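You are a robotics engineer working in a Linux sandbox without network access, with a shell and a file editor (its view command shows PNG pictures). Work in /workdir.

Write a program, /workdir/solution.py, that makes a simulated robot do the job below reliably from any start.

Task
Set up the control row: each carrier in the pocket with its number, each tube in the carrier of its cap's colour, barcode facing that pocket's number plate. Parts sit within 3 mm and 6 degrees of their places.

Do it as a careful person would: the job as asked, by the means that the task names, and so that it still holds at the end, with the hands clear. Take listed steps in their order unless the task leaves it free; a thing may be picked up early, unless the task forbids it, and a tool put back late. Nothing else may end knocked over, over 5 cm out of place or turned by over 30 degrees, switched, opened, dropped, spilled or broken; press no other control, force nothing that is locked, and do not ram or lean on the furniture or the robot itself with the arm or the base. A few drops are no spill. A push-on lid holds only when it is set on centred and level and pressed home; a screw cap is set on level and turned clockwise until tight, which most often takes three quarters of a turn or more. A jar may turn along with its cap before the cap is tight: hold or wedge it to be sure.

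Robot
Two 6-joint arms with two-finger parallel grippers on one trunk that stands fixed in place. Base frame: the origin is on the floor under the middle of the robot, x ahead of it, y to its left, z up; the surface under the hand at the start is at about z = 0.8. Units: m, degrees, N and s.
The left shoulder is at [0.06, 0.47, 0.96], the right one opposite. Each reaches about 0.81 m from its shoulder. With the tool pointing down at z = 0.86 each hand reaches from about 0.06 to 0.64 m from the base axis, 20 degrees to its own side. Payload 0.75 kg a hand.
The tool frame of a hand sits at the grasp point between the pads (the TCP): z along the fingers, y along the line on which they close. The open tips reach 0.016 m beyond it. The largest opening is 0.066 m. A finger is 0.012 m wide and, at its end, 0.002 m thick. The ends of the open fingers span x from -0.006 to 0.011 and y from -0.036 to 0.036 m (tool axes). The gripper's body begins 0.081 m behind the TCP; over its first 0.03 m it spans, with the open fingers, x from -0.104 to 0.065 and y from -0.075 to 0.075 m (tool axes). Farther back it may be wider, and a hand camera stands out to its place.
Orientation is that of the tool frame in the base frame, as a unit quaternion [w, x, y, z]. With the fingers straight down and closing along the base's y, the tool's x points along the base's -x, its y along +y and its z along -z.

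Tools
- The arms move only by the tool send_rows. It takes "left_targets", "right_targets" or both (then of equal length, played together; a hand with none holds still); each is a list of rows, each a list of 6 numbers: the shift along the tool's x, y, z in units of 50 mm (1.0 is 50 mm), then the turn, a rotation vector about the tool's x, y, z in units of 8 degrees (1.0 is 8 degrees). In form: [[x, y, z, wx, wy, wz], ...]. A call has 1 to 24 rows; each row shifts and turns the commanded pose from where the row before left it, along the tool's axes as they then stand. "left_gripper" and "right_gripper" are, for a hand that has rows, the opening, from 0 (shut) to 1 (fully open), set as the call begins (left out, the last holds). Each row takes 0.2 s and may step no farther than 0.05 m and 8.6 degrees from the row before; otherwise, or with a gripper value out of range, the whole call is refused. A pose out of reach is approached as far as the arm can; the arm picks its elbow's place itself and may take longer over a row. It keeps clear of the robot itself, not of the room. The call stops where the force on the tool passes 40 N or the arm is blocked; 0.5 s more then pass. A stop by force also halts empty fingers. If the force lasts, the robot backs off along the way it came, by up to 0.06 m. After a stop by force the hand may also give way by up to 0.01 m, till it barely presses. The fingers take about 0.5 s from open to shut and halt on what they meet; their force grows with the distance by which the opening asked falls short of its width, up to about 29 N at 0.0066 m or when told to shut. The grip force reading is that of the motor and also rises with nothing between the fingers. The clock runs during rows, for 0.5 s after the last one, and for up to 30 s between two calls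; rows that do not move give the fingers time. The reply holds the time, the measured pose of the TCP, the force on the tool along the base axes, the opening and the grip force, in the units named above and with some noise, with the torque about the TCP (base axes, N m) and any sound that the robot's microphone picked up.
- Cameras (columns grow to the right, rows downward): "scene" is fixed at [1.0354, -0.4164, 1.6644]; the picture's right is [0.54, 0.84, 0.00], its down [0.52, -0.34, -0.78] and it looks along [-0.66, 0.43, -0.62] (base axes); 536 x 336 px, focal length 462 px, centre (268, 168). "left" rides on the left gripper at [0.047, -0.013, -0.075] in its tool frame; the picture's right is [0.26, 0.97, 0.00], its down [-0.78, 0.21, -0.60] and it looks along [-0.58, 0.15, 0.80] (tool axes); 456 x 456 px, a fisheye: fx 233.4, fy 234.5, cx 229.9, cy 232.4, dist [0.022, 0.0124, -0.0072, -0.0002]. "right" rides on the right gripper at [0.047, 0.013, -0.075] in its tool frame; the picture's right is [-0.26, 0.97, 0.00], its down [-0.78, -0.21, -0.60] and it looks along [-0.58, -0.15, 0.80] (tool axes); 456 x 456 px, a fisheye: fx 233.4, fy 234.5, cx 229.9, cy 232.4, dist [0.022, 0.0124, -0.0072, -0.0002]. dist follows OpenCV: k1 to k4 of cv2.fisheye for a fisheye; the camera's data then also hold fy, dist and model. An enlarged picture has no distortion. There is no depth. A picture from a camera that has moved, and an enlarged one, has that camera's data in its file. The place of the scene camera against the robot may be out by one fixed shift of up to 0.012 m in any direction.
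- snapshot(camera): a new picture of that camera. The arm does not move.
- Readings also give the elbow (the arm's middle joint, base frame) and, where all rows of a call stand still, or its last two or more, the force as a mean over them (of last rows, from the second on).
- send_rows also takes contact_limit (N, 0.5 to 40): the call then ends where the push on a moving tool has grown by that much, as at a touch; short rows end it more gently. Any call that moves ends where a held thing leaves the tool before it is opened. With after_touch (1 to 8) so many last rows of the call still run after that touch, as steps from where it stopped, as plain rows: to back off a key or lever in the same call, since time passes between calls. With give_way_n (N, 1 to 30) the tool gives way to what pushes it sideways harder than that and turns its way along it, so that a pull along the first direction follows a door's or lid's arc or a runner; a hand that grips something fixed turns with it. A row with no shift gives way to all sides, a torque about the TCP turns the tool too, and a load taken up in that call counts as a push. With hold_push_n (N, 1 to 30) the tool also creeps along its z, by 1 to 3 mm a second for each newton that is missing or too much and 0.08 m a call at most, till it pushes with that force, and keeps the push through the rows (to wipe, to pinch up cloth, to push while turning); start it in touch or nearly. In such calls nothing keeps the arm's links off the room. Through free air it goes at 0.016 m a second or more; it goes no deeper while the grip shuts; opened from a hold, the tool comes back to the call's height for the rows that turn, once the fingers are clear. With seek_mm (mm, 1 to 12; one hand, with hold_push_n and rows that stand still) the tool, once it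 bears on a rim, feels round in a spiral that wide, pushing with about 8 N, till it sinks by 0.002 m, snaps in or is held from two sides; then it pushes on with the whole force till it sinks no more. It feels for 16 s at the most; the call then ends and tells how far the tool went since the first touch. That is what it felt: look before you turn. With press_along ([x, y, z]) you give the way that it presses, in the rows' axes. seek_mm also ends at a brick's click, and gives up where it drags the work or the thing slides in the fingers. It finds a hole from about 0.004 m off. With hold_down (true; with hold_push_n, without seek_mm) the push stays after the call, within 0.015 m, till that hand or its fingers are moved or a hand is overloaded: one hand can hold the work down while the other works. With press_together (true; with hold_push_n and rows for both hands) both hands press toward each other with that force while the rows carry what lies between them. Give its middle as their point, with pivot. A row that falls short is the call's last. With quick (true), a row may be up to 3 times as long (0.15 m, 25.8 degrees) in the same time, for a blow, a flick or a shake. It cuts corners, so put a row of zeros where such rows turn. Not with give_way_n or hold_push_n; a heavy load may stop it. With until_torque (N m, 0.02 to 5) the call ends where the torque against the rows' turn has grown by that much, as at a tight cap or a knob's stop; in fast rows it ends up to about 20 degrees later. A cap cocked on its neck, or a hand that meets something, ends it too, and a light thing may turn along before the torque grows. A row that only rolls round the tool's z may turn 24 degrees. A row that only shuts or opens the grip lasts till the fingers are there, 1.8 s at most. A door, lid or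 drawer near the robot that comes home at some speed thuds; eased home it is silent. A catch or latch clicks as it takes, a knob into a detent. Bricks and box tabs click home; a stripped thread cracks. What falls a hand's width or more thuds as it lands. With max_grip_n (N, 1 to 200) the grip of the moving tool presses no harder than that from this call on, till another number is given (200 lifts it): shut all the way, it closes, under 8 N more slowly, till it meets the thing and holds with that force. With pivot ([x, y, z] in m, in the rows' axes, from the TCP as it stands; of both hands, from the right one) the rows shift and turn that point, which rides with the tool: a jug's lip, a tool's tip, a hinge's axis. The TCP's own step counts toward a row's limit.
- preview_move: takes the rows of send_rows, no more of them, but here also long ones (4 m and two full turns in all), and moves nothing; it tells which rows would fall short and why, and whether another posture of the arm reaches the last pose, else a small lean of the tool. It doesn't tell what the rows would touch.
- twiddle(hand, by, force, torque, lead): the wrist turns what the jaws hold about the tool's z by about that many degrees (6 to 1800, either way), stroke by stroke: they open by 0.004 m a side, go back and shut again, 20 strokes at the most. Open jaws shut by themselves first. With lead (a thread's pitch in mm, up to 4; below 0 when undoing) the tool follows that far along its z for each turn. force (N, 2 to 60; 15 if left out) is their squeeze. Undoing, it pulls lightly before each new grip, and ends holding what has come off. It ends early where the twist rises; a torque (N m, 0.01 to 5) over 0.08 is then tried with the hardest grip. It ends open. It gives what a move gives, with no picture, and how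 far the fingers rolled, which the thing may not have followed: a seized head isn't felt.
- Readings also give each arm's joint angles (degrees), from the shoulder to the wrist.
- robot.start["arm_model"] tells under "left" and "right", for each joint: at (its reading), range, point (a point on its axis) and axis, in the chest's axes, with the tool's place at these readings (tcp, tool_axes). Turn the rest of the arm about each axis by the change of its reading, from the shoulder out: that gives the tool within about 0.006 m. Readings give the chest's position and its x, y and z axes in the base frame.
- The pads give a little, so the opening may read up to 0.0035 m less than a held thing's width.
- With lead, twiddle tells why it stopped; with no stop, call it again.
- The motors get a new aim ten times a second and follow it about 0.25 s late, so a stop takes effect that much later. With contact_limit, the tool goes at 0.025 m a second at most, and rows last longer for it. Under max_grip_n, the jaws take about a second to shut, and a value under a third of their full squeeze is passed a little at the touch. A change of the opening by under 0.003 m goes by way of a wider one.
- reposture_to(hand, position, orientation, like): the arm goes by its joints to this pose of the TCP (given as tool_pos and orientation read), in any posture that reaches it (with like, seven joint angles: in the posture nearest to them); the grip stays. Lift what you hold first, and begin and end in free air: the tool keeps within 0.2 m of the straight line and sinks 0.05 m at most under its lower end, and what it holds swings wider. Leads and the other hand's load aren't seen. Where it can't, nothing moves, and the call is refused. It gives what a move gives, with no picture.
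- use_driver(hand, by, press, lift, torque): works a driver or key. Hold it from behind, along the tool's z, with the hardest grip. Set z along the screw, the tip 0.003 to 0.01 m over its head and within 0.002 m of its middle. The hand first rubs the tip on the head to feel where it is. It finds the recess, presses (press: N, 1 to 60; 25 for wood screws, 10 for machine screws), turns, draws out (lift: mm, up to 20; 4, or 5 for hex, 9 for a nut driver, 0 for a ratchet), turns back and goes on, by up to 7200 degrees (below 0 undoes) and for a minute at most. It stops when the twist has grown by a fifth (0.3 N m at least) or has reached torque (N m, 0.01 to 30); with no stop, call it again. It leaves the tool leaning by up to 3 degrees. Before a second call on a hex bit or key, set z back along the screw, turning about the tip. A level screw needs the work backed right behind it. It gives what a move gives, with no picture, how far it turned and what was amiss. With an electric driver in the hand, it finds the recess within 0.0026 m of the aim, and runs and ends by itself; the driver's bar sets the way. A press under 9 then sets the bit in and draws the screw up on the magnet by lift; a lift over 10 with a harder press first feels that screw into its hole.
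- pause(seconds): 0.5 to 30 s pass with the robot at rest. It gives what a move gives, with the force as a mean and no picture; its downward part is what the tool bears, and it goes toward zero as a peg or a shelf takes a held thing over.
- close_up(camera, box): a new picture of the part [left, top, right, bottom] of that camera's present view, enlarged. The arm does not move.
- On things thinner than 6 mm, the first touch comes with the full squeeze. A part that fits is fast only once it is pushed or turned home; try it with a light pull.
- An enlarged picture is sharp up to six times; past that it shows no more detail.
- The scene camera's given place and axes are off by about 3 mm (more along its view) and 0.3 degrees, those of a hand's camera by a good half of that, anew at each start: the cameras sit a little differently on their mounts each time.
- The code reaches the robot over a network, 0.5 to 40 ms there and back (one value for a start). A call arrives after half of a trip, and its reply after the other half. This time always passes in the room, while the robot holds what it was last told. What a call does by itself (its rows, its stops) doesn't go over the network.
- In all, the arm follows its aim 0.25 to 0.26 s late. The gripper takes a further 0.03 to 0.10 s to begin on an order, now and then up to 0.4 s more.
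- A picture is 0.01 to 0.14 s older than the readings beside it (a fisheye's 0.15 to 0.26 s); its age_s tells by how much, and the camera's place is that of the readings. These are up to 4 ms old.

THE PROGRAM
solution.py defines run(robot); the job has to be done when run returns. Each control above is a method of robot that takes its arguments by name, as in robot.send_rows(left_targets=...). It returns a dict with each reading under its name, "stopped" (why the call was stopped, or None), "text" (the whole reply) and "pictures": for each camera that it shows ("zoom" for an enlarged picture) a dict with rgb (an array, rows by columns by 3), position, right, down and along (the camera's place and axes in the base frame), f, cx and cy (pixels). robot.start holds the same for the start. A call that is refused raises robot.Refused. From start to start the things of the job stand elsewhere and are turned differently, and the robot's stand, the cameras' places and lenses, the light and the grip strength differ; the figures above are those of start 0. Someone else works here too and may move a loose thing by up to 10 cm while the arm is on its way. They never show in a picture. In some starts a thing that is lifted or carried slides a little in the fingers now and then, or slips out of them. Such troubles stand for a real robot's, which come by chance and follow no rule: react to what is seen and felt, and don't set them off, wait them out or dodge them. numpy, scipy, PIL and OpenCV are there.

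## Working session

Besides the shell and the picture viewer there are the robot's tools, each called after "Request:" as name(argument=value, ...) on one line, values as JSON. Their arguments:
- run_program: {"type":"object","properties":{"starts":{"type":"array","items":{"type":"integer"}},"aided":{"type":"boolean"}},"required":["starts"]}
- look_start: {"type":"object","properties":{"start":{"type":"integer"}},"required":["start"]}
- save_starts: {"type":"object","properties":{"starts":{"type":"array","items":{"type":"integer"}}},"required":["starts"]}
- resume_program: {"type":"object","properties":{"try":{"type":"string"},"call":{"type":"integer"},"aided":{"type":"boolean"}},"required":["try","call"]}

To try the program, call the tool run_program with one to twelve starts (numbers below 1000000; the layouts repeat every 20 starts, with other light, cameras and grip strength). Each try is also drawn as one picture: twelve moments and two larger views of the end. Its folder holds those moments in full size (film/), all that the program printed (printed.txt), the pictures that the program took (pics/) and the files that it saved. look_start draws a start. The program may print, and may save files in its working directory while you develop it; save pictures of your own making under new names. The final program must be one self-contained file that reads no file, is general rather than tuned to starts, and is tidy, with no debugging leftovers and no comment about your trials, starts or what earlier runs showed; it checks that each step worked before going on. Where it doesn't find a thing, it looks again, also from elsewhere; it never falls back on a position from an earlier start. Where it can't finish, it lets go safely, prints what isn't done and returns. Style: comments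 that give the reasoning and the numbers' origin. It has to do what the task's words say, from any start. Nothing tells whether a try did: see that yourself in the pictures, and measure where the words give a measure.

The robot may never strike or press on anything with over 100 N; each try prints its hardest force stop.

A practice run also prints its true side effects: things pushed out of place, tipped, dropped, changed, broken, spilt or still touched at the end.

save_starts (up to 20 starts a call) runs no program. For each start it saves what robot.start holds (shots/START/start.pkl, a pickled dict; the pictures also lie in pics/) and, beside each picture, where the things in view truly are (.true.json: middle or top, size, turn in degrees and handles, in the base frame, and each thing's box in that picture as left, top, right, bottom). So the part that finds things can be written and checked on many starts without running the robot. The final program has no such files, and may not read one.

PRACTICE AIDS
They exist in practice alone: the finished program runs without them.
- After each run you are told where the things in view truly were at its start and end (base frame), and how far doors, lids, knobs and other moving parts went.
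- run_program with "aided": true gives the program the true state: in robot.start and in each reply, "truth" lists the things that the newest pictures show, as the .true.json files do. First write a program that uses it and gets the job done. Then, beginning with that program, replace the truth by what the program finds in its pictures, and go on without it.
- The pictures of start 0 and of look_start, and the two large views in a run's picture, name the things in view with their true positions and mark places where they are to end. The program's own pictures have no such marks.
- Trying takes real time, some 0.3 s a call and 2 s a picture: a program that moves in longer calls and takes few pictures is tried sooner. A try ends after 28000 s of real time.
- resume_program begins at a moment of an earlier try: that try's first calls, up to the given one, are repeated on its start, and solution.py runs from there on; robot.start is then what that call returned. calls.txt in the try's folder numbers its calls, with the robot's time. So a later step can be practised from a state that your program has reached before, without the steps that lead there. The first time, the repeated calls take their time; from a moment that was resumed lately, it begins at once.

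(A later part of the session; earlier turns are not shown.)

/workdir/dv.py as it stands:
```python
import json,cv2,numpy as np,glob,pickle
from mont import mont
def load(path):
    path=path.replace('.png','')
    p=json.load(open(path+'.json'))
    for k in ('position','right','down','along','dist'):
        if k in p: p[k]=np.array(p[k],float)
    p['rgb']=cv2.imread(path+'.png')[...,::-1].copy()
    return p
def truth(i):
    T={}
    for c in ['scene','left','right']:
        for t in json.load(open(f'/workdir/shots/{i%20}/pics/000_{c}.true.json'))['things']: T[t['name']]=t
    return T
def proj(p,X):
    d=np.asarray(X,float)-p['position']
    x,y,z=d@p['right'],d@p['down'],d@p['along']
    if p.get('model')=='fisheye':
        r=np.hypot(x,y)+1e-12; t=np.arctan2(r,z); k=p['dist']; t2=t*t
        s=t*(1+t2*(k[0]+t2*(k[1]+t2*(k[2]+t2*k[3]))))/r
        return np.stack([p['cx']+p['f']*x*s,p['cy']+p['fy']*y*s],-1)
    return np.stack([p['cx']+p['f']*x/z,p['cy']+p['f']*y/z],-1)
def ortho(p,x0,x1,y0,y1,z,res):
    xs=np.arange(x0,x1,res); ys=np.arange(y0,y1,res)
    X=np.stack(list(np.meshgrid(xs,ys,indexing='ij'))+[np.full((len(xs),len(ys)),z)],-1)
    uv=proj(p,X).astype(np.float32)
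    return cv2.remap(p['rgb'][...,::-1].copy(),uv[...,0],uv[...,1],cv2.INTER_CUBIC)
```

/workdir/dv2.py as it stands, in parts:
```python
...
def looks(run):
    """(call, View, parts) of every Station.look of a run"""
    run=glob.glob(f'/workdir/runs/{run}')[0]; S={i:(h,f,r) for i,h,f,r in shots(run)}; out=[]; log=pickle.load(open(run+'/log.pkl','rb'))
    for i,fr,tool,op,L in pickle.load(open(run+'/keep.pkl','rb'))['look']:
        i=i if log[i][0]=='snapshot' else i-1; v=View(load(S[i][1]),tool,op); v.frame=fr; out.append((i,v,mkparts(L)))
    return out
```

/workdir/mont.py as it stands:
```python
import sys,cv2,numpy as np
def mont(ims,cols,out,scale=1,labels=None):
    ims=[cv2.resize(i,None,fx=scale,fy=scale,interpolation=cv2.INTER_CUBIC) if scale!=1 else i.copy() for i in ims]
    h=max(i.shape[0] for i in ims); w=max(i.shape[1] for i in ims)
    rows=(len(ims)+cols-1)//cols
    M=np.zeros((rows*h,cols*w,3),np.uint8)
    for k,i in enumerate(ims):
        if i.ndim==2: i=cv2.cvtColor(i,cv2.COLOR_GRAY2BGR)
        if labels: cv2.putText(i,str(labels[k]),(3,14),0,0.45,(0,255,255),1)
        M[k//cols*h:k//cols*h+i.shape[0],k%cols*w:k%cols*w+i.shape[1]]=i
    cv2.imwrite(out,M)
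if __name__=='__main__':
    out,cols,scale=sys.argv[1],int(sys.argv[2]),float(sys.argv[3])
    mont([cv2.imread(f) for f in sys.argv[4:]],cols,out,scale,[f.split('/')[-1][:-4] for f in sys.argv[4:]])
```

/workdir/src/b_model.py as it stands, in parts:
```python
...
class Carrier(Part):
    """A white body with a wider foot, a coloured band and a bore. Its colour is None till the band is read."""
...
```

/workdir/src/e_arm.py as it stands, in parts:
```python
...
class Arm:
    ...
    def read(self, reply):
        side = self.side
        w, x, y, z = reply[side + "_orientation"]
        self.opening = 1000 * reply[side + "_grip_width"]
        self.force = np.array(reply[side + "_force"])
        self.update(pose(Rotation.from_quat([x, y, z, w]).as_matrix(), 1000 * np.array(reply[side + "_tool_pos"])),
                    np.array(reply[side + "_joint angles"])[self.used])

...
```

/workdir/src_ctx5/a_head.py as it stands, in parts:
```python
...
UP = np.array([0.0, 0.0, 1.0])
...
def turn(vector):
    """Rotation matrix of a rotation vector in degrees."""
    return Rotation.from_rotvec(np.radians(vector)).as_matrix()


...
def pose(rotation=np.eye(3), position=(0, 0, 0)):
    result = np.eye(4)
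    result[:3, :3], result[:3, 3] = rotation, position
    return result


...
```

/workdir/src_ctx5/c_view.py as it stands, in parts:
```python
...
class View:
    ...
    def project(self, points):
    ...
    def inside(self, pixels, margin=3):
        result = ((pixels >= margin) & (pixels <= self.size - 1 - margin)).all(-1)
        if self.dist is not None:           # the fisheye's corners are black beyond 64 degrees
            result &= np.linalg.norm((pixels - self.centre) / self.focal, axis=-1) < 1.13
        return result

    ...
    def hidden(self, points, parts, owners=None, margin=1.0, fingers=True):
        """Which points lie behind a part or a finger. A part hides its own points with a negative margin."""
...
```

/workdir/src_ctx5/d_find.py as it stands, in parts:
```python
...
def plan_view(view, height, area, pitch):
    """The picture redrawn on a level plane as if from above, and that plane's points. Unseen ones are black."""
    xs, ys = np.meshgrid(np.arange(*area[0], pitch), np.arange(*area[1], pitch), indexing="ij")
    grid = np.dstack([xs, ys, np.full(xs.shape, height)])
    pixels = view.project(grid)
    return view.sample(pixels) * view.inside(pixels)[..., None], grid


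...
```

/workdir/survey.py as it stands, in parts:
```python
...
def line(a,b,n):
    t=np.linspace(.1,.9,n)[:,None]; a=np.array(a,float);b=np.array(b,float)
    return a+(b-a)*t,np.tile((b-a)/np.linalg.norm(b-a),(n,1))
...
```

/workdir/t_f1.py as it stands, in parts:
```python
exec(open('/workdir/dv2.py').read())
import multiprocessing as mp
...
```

View /workdir/v/routes.png

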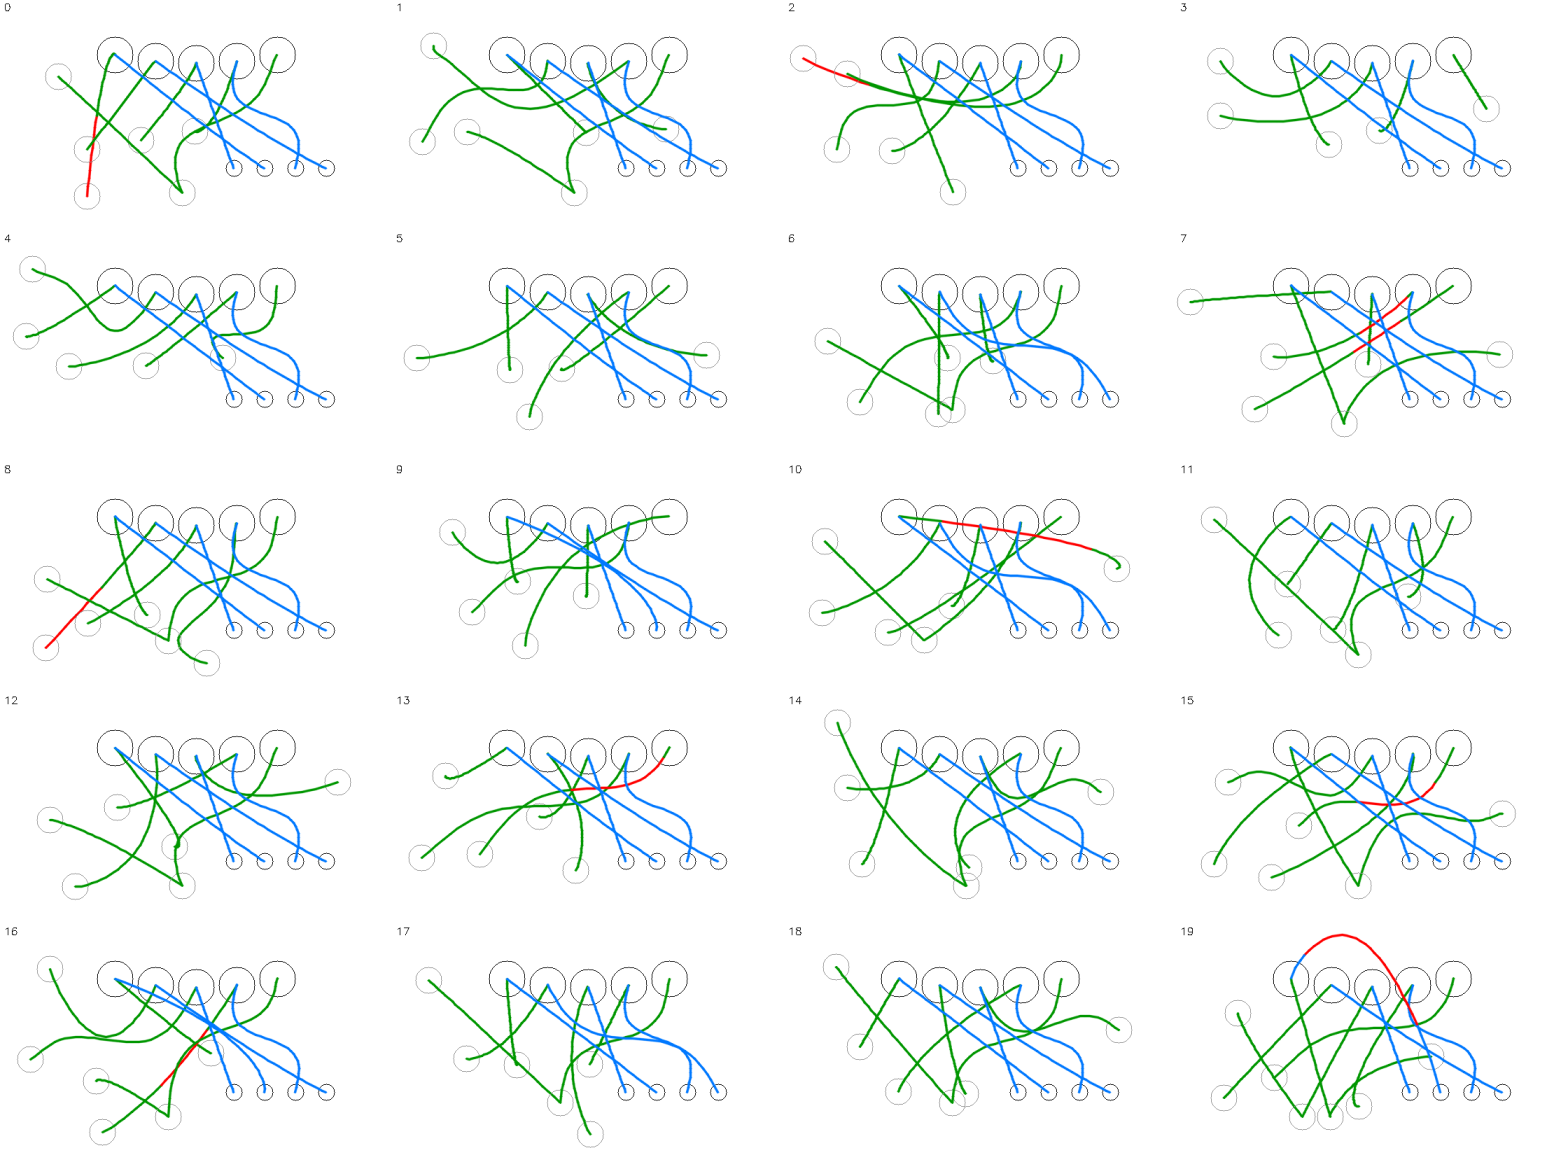

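```bash
cd /workdir && sed -n 70,120p dv2.py; cat t_f1.py; cat > t_u1.py <<'EOF'
exec(open('/workdir/dv2.py').read())
L=looks('025_start1010'); ims=[]
p=Carrier('red',pose(turn([180,0,0]),(-103.6+0,-53.7,46)))
for call,v,parts in L:
    if 85<=call<=230:
        u=v.project(p.foot-UP*23)
        if v.inside(u,30) and not v.hidden((p.foot-UP*10)[None],[])[0]:
            x,y=u.astype(int); im=v.rgb[max(y-45,0):y+45,max(x-45,0):x+45,::-1].astype(np.uint8)
            im=cv2.resize(im,(200,200),interpolation=cv2.INTER_CUBIC); cv2.putText(im,str(call),(3,14),0,.5,(0,255,0)); ims.append(im)
ims=ims[:21]
while len(ims)%7: ims.append(ims[0]*0)
cv2.imwrite('v/u.png',np.vstack([np.hstack(ims[k:k+7]) for k in range(0,len(ims),7)]))
EOF
python3 t_u1.py
```

```text
    for k,c,f in L:
        p=Cup(f[:3,3]) if k=='Cup' else globals()[k](c,f); out.append(p)
    return out
def zooms(pat):
    out=[]
    for f in sorted(glob.glob(f'/workdir/runs/{pat}*/keep.pkl')):
        for tag,d,c,fr,yaw,L in pickle.load(open(f,'rb')).get('zoom',[]):
            v=View.__new__(View); v.__dict__=dict(d); v.rgb=v.rgb.astype(np.float32); out.append((f.split('/')[-2]+' '+tag,v,Tube(c,fr),yaw,mkparts(L)))
    return out
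def looks(run):
    """(call, View, parts) of every Station.look of a run"""
    run=glob.glob(f'/workdir/runs/{run}')[0]; S={i:(h,f,r) for i,h,f,r in shots(run)}; out=[]; log=pickle.load(open(run+'/log.pkl','rb'))
    for i,fr,tool,op,L in pickle.load(open(run+'/keep.pkl','rb'))['look']:
        i=i if log[i][0]=='snapshot' else i-1; v=View(load(S[i][1]),tool,op); v.frame=fr; out.append((i,v,mkparts(L)))
    return out
exec(open('/workdir/dv2.py').read())
import multiprocessing as mp
def job(s):
    run=f'018_start{s}'; log=pickle.load(open(f'runs/{run}/log.pkl','rb')); out=[]
    o=origin({t['name']:t for t in log[0][2]['truth']})
    drops=[(int(l.split()[0]),*l.split()[2:4]) for l in open(f'runs/{run}/notes.txt') if ' DROP ' in l]
    L=looks(run); L=[l for l in L[:-8] if any(0<l[0]-d[0]<=4 for d in drops)]+L[-8:]
    for n,(i,v,P) in enumerate(L):
        T={t['name']:t for t in log[i][2]['truth']}
        todo=[d for d in drops if d[0]<i] if n>=len(L)-8 else [d for d in drops if 0<i-d[0]<=4]
        cups=[Cup(np.array([-150.,y,0])) for y in(-54,-98,-142,-186)]
        for _,c,k in [d for d in todo if sys.argv[1] in d[2]]:
            kind=Tube if k=='tube' else Carrier
            others=[p for p in P if str(p)!=f'{c} {k}']+cups
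            t0=time.time(); p=spot_fallen(v,kind,c,others); dt=time.time()-t0
            t=T.get(c+(' capped control tube' if k=='tube' else ' banded carrier'))
            tc=np.array(t['centre'])*1000-o if t else None
            vis=t is not None and v.inside(v.project(tc[None]),15)[0] and not v.hidden(tc[None],others)[0]
            m=p.foot+p.axis*p.HEIGHT/2 if p else None
            out.append(dict(s=s,i=i,name=f'{c} {k}',vis=vis,dist=np.linalg.norm(tc-v.eye) if t else 0,tc=tc,tilt=t['tilt'] if t else 0,m=m,frame=p.frame if p else None,lean=p.lean if p else 0,count=p.count if p else 0,sup=p.support if p else 0,score=p.score if p else 0,dt=dt,bottom=p.bottom if p else 0))
    return out
if __name__=='__main__':
    R=sum(mp.Pool(2).map(job,[0,11,8,12,15,16]),[]); pickle.dump(R,open('/tmp/f1.pkl','wb'))
    print('time',np.mean([r['dt'] for r in R]))
    for key in sorted({(r['s'],r['name']) for r in R}):
        rr=[r for r in R if (r['s'],r['name'])==key]; t=[r for r in rr if r['tc'] is not None]
        txt=[]
        for r in rr:
            if r['m'] is None: txt.append('-' if r['vis'] else ''); continue
            e=np.linalg.norm(r['m']-r['tc']) if r['tc'] is not None else 999
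            txt.append((f"{r['sup']*100:.0f}/{r['count']}({e:.0f},{r['lean']-r['tilt']:.0f})" if e<15 else f"X{r['sup']*100:.0f}/{r['count']}") if r['sup']>.65 else ('-' if r['vis'] else ''))
        print(key[0],key[1].split()[0]+key[1].split()[1][0].upper(),t[-1]['tc'].round().astype(int) if t else '',t[-1]['tilt'] if t else '',' '.join(filter(None,txt)))
```

View /workdir/v/u.png

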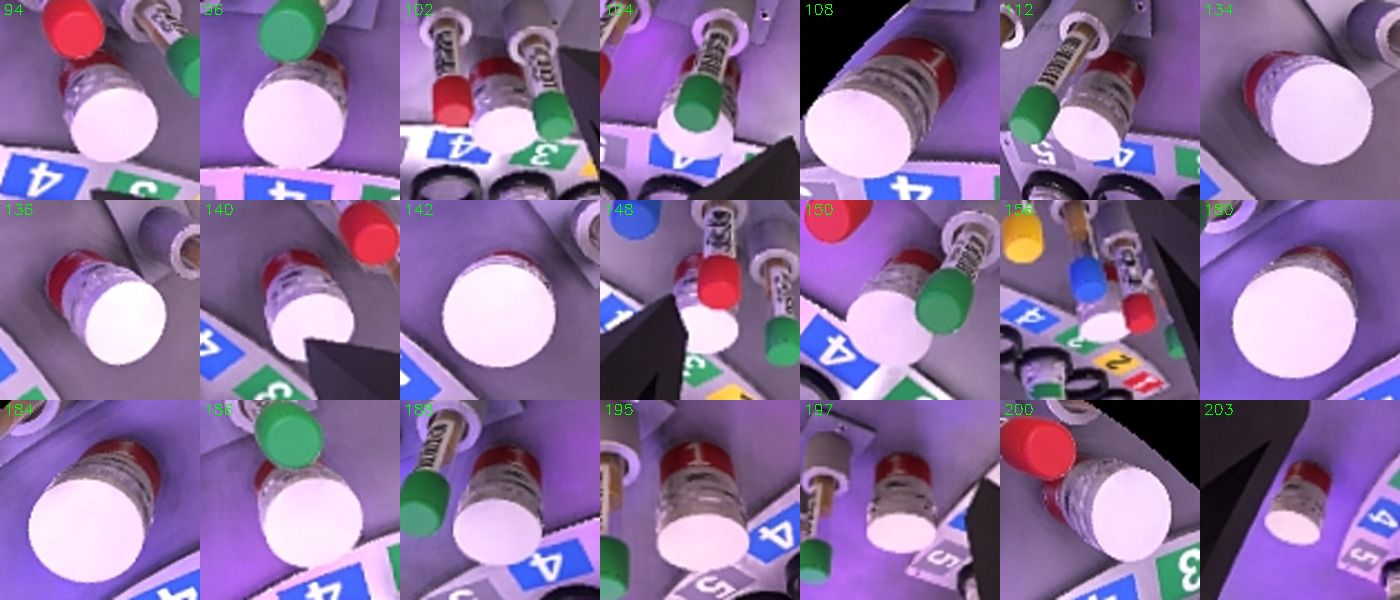

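```bash
cd /workdir && cat > t_u2.py <<'EOF'
exec(open('/workdir/dv2.py').read())
L=looks('025_start1010'); acc=[]
for call,v,parts in L:
    if 85<=call<=230 or call<15:
        pitch=2.0; rgb,grid=plan_view(v,0.0,[(-330,260),(-900,480)],pitch)
        pts=grid.reshape(-1,3); ok=(rgb.sum(2)>0)&~v.hidden(pts[:],[],fingers=True).reshape(rgb.shape[:2])
        d=np.linalg.norm(grid-v.eye,axis=2); acc.append((rgb,np.where(ok,1/d**6,0)))
w=sum(a[1] for a in acc)+1e-30; im=sum(a[0]*a[1][...,None] for a in acc)/w[...,None]
im=np.ascontiguousarray(im[::-1,::-1,::-1].astype(np.uint8)); im=cv2.resize(im,None,fx=2,fy=2)
for y in range(-900,480,100): cv2.putText(im,str(y),(480-y-12,12),0,.4,(0,255,0)); cv2.line(im,(480-y,15),(480-y,25),(0,255,0))
for x in range(-300,260,100): cv2.putText(im,str(x),(2,260-x+4),0,.4,(0,255,0))
cv2.imwrite('v/u.png',im)
EOF
python3 t_u2.py
```

```text
(no output)
```

View /workdir/v/u.png

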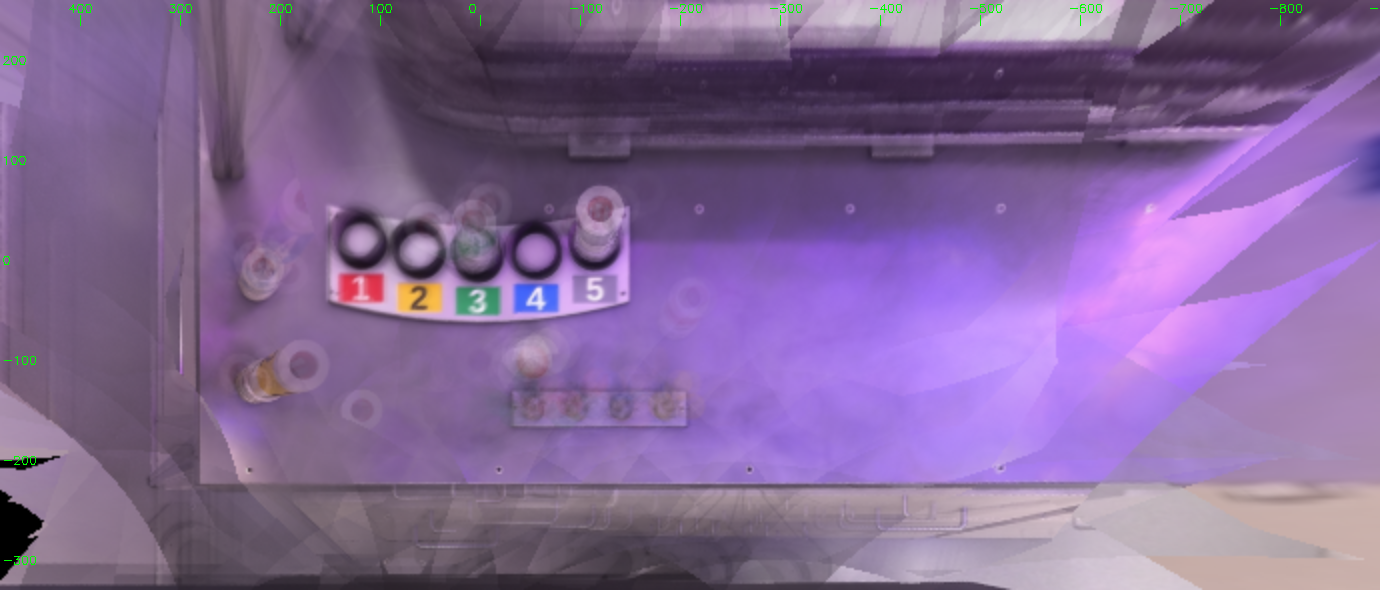

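```bash
cd /workdir; ls; wc -l src/*.py; cat src/a_head.py src/b_model.py
```

```text
build.py
bundle.py
devtail.py
dv.py
dv2.py
e1.py
ed.py
lib0.py
logw.py
mont.py
moves.py
n.sh
p1.py
p2.py
p3.py
p4.py
p5.py
p6.py
p7.py
p8.py
p9.py
pics
runs
shots
solution.py
src
src_ctx2
src_ctx3
src_ctx4
src_ctx5
st.py
start0
survey.py
t_f1.py
t_f2.py
t_h1.py
t_p2.py
t_p3.py
t_p4.py
t_plan.py
t_r1.py
t_strain.py
t_u1.py
t_u2.py
t_views.py
t_z.py
t_z2.py
t_z3.py
t_z4.py
t_z5.py
t_z6.py
t_z7.py
v
   130 src/a_head.py
   290 src/b_model.py
   230 src/c_view.py
   205 src/d_find.py
    31 src/d_label.py
   284 src/e_arm.py
   219 src/f_station.py
   198 src/g_plan.py
   405 src/h_job.py
  1992 total
"""Set up the control row: carriers into their pockets, tubes into their carriers, barcodes to the plates.

The arms' readings are off by millimetres and degrees, and the pockets leave half a millimetre. So the
program fits models of the parts to the edges in its pictures, learns each arm's errors from these
fits, and looks again before and after everything that it does.

Lengths are in mm, angles in degrees and poses are 4x4 matrices. Unless a name says otherwise, they are
given in the row's frame: on the table under pocket 3, x from the number plates to the pockets, z up.
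"""
import itertools

import cv2
import numpy as np
from scipy.linalg import block_diag
from scipy.spatial import ConvexHull
from scipy.spatial.transform import Rotation

UP = np.array([0.0, 0.0, 1.0])
TABLE = 800.0           # the table's height in the base frame, as the task gives it


class Trouble(Exception):
    """A step did not work out; the hand is to be made safe and the step thought over."""


# ---------------------------------------------------------------- small geometry

def unit(v):
    return v / (np.linalg.norm(v, axis=-1, keepdims=True) + 1e-12)


def turn(vector):
    """Rotation matrix of a rotation vector in degrees."""
    return Rotation.from_rotvec(np.radians(vector)).as_matrix()


def turn_of(matrix):
    return np.degrees(Rotation.from_matrix(matrix).as_rotvec())


def pose(rotation=np.eye(3), position=(0, 0, 0)):
    result = np.eye(4)
    result[:3, :3], result[:3, 3] = rotation, position
    return result


def given_pose(axes, position_m):
    """A pose from the robot's rounded axes and its position in metres."""
    return pose(Rotation.from_matrix(np.array(axes, float).T).as_matrix(), 1000 * np.asarray(position_m, float))


def apply(frame, points):
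    return np.asarray(points, float) @ frame[:3, :3].T + frame[:3, 3]


def motion(step, centre):
    """The rigid motion that turns by step[3:] about centre and then shifts by step[:3]."""
    rotation = turn(step[3:])
    return pose(rotation, centre - rotation @ centre + step[:3])


def lever(offset):
    """Matrix that turns a small shift and turn at one point into those at a point offset from it."""
    result = np.eye(6)
    result[:3, 3:] = np.radians(np.cross(np.eye(3), offset)).T
    return result


def gap(start, end):
    """Shift and turn that lead from one pose to another."""
    return np.r_[end[:3, 3] - start[:3, 3], turn_of(end[:3, :3] @ start[:3, :3].T)]


def moved(frame, step):
    return motion(np.asarray(step, float), frame[:3, 3]) @ frame


def raised(frame, height):
    return moved(frame, [0, 0, height, 0, 0, 0])


def wrap(angle):
    return (angle + 180.0) % 360.0 - 180.0


def bearing(vector):
    return np.degrees(np.arctan2(vector[1], vector[0]))


def outward(angles):
    """Level unit vectors with these bearings."""
    angles = np.radians(angles)
    return np.stack([np.cos(angles), np.sin(angles), 0 * angles], -1)


def angle_between(first, second):
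    return np.degrees(np.arccos(np.clip((unit(first) * unit(second)).sum(-1), -1, 1)))


def aligning(axis, goal):
    """The least rotation that turns one direction into another."""
    return turn(unit(np.cross(axis, goal)) * angle_between(axis, goal))


def tool_axes(heading, tilt):
    """Fingers down, leaning by tilt towards heading; the jaws' line stays level."""
    return turn([0, 0, heading]) @ turn([0, 180 - tilt, 0])


def heading_of(tool):
    return wrap(bearing(tool[:3, 1]) - 90)


def way_lengths(poses):
    """The distance along a list of poses; a degree counts as 4 mm."""
    shifts = np.linalg.norm(np.diff(poses[:, :3, 3], axis=0), axis=1)
    turns = np.linalg.norm(turn_of(poses[1:, :3, :3] @ poses[:-1, :3, :3].transpose(0, 2, 1)), axis=1)
    return np.r_[0, np.cumsum(np.maximum(shifts, 4 * turns) + 1e-9)]


def paced(poses, pace):
    """The same way in steps of pace mm at the most, eased in and out."""
    lengths = way_lengths(poses)
    count = int(1.3 * lengths[-1] / pace) + 1
    shares = np.arange(1, count + 1) / count
    shares -= 0.3 * np.sin(2 * np.pi * shares) / (2 * np.pi)
    places = np.interp(shares * lengths[-1], lengths, np.arange(len(poses)))
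    return [moved(poses[k], (place - k) * gap(poses[k], poses[k + 1]))
            for place, k in zip(places, np.minimum(places.astype(int), len(poses) - 2))]


# ---------------------------------------------------------------- the parts, measured in close-ups

COLOURS = ("red", "yellow", "green", "blue", "grey")      # numbers 1 to 5, on bands and plates alike

# Colour mixes in which a feature is brighter than what surrounds it, even under violet light.
MIXES = {"red": (1, -.6, -.4), "yellow": (.5, .5, -1), "green": (-.6, 1, -.4), "blue": (-1, .6, .4),
         "grey": (-.3, -.5, -.2), "dark": (-.4, -.3, -.3), "white": (.15, .7, .15), "hole": (0, -.7, -.3),
         "any": (.3, .5, .2)}
MIX_NAMES = list(MIXES)
HUES = {"red": 8, "yellow": -80, "green": -147, "blue": 125}      # angles of (log red/green, log blue/green)

POCKETS = dict(zip(COLOURS, [(12, 116), (3, 58), (0, 0), (3, -58), (12, -116)]))
CUPS = (-66, -22, 22, 66)       # along the rack
PLATE_X = -44.0         # a number plate's middle, from its pocket's
POCKET_FLOOR = 4.3      # heights over the table
POCKET_RIM = 14.0
RACK_FLOOR = 5.0
# What stands fixed round the row, as from and to x, from and to y, and height: the table, the row's plate, the
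# conveyor and the frame's side rail; then the frame's post, which is too tall to pass over. The robot's own deck
# is given in the base frame.
PLATE = (-62, 45, -150, 150, 4.6)
FURNITURE = [(-900, 900, -900, 900, 0), PLATE, (64, 600, -900, 0, 110), (85, 600, 0, 125, 110),
             (205, 600, 170, 205, 160)]
POST = (76, 106, 233, 266, 900)
FRONT_EDGE = -225.0
DECK = (-300, 178, -620, 620, 832)
WORK_AREA = [(-250, 75), (-420, 300)]       # the table between its front edge and the conveyor


class Part:
    """A round part; its frame stands at the middle of its foot with z along its axis.

    rims:   circles that show as edges: radius, height, the normals of the two faces that meet there
            (0 outward, 90 up), whether it is an outline or a painted edge, the colour mix, and the way
            (again 0 outward, 90 up) in which that mix falls.
    walls:  cylinder walls whose two outlines show: radius, from and to height, colour mix.
    solids: hollow cylinders that hide what is behind them: inner and outer radius, from and to height.
    """
    rims = walls = solids = ()
    GRIP_HEIGHT = WIDTH = HEIGHT = 0.0      # the width is that at the top
    SPARE_GRIPS = ()                        # other heights to take it at when it has fallen

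    def __init__(self, colour, frame, seat=None):
        self.colour, self.frame = colour, frame
        self.count = self.support = 0       # how many of its edges the last picture should show, and the share found
        self.seat = seat                    # the pocket, cup or carrier that it stands in
        self.steady = False                 # whether it stands in a seat or on the table, which fixes its height

    @property
    def foot(self):
        return self.frame[:3, 3]

    @property
    def axis(self):
        return self.frame[:3, 2]

    @property
    def lean(self):
        return angle_between(self.axis, UP)

    @property
    def fallen(self):
        return self.lean > 9        # a seat lets a tube lean by half as much

    @property
    def floor(self):
        """Where the foot of a part rests that is seated in this one."""
        return self.foot + self.FLOOR * UP

    @property
    def top(self):
        return max(pillar[3] for pillar in self.pillars())

    @property
    def bottom(self):
        return apply(self.frame, self.skin())[:, 2].min()

    @property
    def grip_point(self):
        return self.foot + self.GRIP_HEIGHT * self.axis

    @property
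    def shows(self):
        return self.count >= 18 and self.support > 0.5

    @property
    def evidence(self):
        return self.count * (self.support - 0.55)

    def __str__(self):
        return f"{self.colour or 'unread'} {type(self).__name__.lower()}"

    def skin(self):
        """Points all over the part, in its own frame."""
        return np.vstack([outward(np.arange(0, 360, 45)) * radius + UP * height for _, radius, low, high in self.solids
                          for height in np.linspace(low, high, int((high - low) / 15) + 2)])

    def pillars(self):
        """Upright cylinders that cover the part, each as x, y, radius and top."""
        slant = np.sin(np.radians(self.lean))
        return [(*(self.foot + height * self.axis)[:2], radius, self.foot[2] + height * self.axis[2] + radius * slant)
                for _, radius, low, high in self.solids for height in np.linspace(high, low, int((high - low) * slant / 8) + 1)]

    def edges(self, eye):
        """Rows of point, tangent, falling direction and mix for the edges that face the eye."""
        eye = apply(np.linalg.inv(self.frame), eye)
        rows = self.local_edges(eye)
        rotation = self.frame[:3, :3].T
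        return np.c_[apply(self.frame, rows[:, :3]), rows[:, 3:6] @ rotation, rows[:, 6:9] @ rotation, rows[:, 9]]

    def local_edges(self, eye):
        rows = []
        for radius, height, first, second, outline, mix, falls in self.rims:
            out = outward(np.linspace(0, 360, int(radius * 1.2 + 16), endpoint=False))
            points = out * radius + UP * height
            sight = unit(eye - points)
            one, two, fall = (out * np.cos(a) + UP * np.sin(a) for a in np.radians([first, second, falls]))
            one, two = (one * sight).sum(1), (two * sight).sum(1)
            shows = one * two < 0 if outline else np.minimum(one, two) > 0.15
            rows.append(edge_rows(points, np.cross(UP, out), fall, mix)[shows])
        distance = np.hypot(*eye[:2])
        for radius, low, high, mix in self.walls:
            if distance > 0.25 * abs(eye[2] - high) + radius:
                for side in (-1, 1):
                    out = outward(bearing(eye) + side * np.degrees(np.arccos(radius / distance)))
                    heights = np.linspace(low, high, int((high - low) / 2.5) + 2)
                    rows.append(edge_rows(out * radius + UP * heights[:, None], UP, out, mix))
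        return np.vstack(rows)


def edge_rows(points, tangent, fall, mix):
    ones = np.ones((len(points), 1))
    return np.c_[points, ones * tangent, ones * fall, ones * MIX_NAMES.index(mix)]


class Pocket(Part):
    """A black ring with a chamfered bore, and its number plate."""
    FLOOR, RIM = POCKET_FLOOR, POCKET_RIM
    WIDTH, HEIGHT = 52.0, RIM
    rims = [(25.9, POCKET_RIM, 0, 90, True, "dark", 0), (25.9, POCKET_FLOOR, 0, 90, False, "dark", 0),
            (19.55, POCKET_FLOOR, 180, 90, False, "dark", 180), (20.8, POCKET_RIM, 150, 90, True, "dark", 180),
            (19.55, 11.4, 150, 180, True, "dark", 180)]
    solids = [(19.5, 26, 0, 10), (21.5, 26, 10, 14.3)]

    def local_edges(self, eye):
        corners = np.array([[PLATE_X + 13.85 * x, 21.85 * y, 4.6] for x, y in ((1, 1), (-1, 1), (-1, -1), (1, -1), (1, 1))])
        shares = np.array([.07, .17, .27, .73, .83, .93])[:, None]      # the digit nearly touches the middle
        rows = [super().local_edges(eye)]
        for start, end in zip(corners, corners[1:]):
            along = unit(end - start)
            rows.append(edge_rows(start + (end - start) * shares, along, np.cross(along, UP), self.colour))
        return np.vstack(rows)


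class Cup(Part):
    """One of the rack's steel cups. Its edges are too faint to fit, but it hides things and is in the way."""
    FLOOR, RIM = RACK_FLOOR, 30.6
    WIDTH, HEIGHT = 24.8, RIM
    solids = [(7.9, 12.4, 0, RIM), (0, 26, 0, FLOOR)]        # with its share of the rack's base

    def __init__(self, place):
        super().__init__("rack", pose(position=(*place[:2], 0)))


class Carrier(Part):
    """A white body with a wider foot, a coloured band and a bore. Its colour is None till the band is read."""
    GRIP_HEIGHT, WIDTH, HEIGHT, WAIST = 35.0, 32.6, 46.0, 32.6
    SPARE_GRIPS = (23.0,)
    FLOOR, RIM = 18.0, 46.0
    BEST_TILT = 12.0
    solids = [(8.7, 16.3, 16, 46), (0, 19, 0, 16)]

    @property
    def rims(self):
        top = [(16.27, 45.4, 0, 90, True, "white", 0), (8.85, 45.7, 90, 90, False, "hole", 0)]
        band = [(16.27, 42.7, 0, 0, False, self.colour, 90), (16.27, 28.15, 0, 0, False, self.colour, -90)]
        bottom = [(18.8, 0.3, 0, 0, False, "white", -90)]       # the foot is white only where it lies in the light
        return top + (band if self.colour else []) + (bottom if self.fallen else [])

    @property
    def walls(self):
        band = [(16.27, 30, 41, self.colour)] if self.colour in COLOURS[:4] else []
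        return band + ([(16.27, 18, 27, "any"), (18.8, 2, 14, "any")] if self.fallen else [])


class Tube(Part):
    """A glass tube with a coloured cap and an amber liquid. Its frame's x points through its label's middle."""
    GRIP_HEIGHT, WIDTH, HEIGHT, WAIST = 73.0, 16.5, 80.0, 13.0
    SPARE_GRIPS = (50.0, 32.0, 14.0)
    BEST_TILT = 26.0
    RADIUS, LIQUID = 6.5, 5.5
    LOW, HIGH = 30.8, 62.8      # the label's ends; its other measures are angles from its middle
    SIDES, BARS, TEXT = (-72.0, 72.0), (-51.8, 25.9), (33.0, 58.0)
    solids = [(0, 8.25, 65, 77), (0, 7.4, 77, 79), (0, RADIUS, 30, 65), (0, 5.9, RADIUS, 30), (0, 3, 0, RADIUS)]

    def __init__(self, colour, frame, seat=None, read=False):
        super().__init__(colour, frame, seat)
        self.read = read        # whether the frame's x is measured, and not just a guess

    @property
    def swivel(self):
        """The turn that makes the barcode face the number plate."""
        return wrap(180 - bearing(self.frame[:3, 0]))

    @property
    def rims(self):
        return [(7.4, 79.7, 30, 90, True, self.colour, 45), (8.17, 64.9, 0, -90, True, self.colour, -45)]

    @property
    def walls(self):
        liquid = [] if self.seat else [(self.LIQUID, 7, 29, "yellow")]      # a seat shades it
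        return [(8.25, 66.5, 77.5, self.colour), *liquid]

    def local_edges(self, eye):
        """With the liquid's round bottom and, once its place is known, the label's lower end."""
        if self.seat:
            return super().local_edges(eye)
        centre = self.RADIUS * UP
        sight = unit(eye - centre)
        down = turn(sight * np.linspace(105, 255, 13)[:, None]) @ unit(UP - sight * sight[2])
        angles = np.linspace(-65, 65, 20)
        out = outward(angles[(abs(wrap(angles - bearing(eye))) < 55) & self.read])
        return np.vstack([super().local_edges(eye),
                          edge_rows(centre + self.LIQUID * down, np.cross(sight, down), down, "yellow"),
                          edge_rows(out * self.RADIUS + UP * self.LOW, np.cross(UP, out), UP, "yellow")])


class Label(Tube):
    """A tube with the sides of its label and of the bars on it, which only a close-up shows."""

    def local_edges(self, eye):
        rows = [super().local_edges(eye)]
        heights = np.linspace(self.LOW + 3.5, self.HIGH - 2.5, 30)[:, None]
        for angles, mix, every in ((self.BARS, "dark", 1), (self.SIDES, "any", 3)):
            for angle, side in zip(angles, (-1, 1)):
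                if abs(wrap(angle - bearing(eye))) < 62:      # farther round, the label is seen too flatly
                    out = outward(angle)
                    rows.append(edge_rows(out * self.RADIUS + UP * heights[::every], UP, side * np.cross(UP, out), mix))
        return np.vstack(rows)


# ---------------------------------------------------------------- the hand, measured in pictures of it

FULL_OPENING = 66.0
GRIP = np.array([2.5, 0.0, 8.0])        # the middle of the pads, in the tool frame

# One finger's hull in the tool frame, as sections: z, from and to x, and from and to y beyond the half opening.
FINGER = [(15.5, -2.4, 7.5, 0, 2.4), (-32, -19.5, 17, 4.7, 23), (-45, -24, 32, 6, 26), (-58, -24, 31, 7, 27),
          (-80, -20, 20, 8, 27)]


def finger_corners(opening, side):
    return np.array([[x, side * (opening / 2 + y), z] for z, x0, x1, y0, y1 in FINGER for x in (x0, x1) for y in (y0, y1)])


def box_points(low, high, pitch=12.0):
    sides = [np.linspace(a, b, int((b - a) / pitch) + 2) for a, b in zip(low, high)]
    points = np.array(list(itertools.product(*sides)))
    return points[((points == low) | (points == high)).any(1)]


def hand_points(opening, camera):
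    """Points on the fingers, their rail, the camera, the bracket across from it and the wrist, in the tool frame."""
    points = [box_points((-32, -76, -100), (32, 76, -81)), box_points(camera - 18, camera + 18),
              box_points((-106, -30, -125), (-32, 30, -92), 16.0), box_points((-36, -36, -200), (36, 36, -100), 40.0)]
    for side in (-1, 1):
        sections = finger_corners(opening, side).reshape(-1, 4, 3)
        points += [np.linspace(a, b, 9 if k == 0 else 3).reshape(-1, 3) for k, (a, b) in enumerate(zip(sections, sections[1:]))]
    return np.vstack(points)


class Fingers(Part):
    """The outlines of the fingers' last 36 mm as the hand's camera sees them; the frame is the tool's."""

    def __init__(self, frame, opening):
        super().__init__(None, frame)
        self.opening = opening

    def local_edges(self, eye):
        rows = []
        for side in (-1, 1):
            tip, root = finger_corners(self.opening, side).reshape(-1, 4, 3)[:2]
            for corner, fall in ((0, [-1, 0, 0]), (3, [0, side, 0])):
                along = root[corner] - tip[corner]
                rows.append(edge_rows(tip[corner] + np.linspace(0.04, 0.75, 14)[:, None] * along, unit(along), fall, "dark"))
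            rows.append(edge_rows(tip[0] + np.linspace(0.2, 0.8, 6)[:, None] * (tip[2] - tip[0]), [1, 0, 0], UP, "dark"))
        return np.vstack(rows)
```

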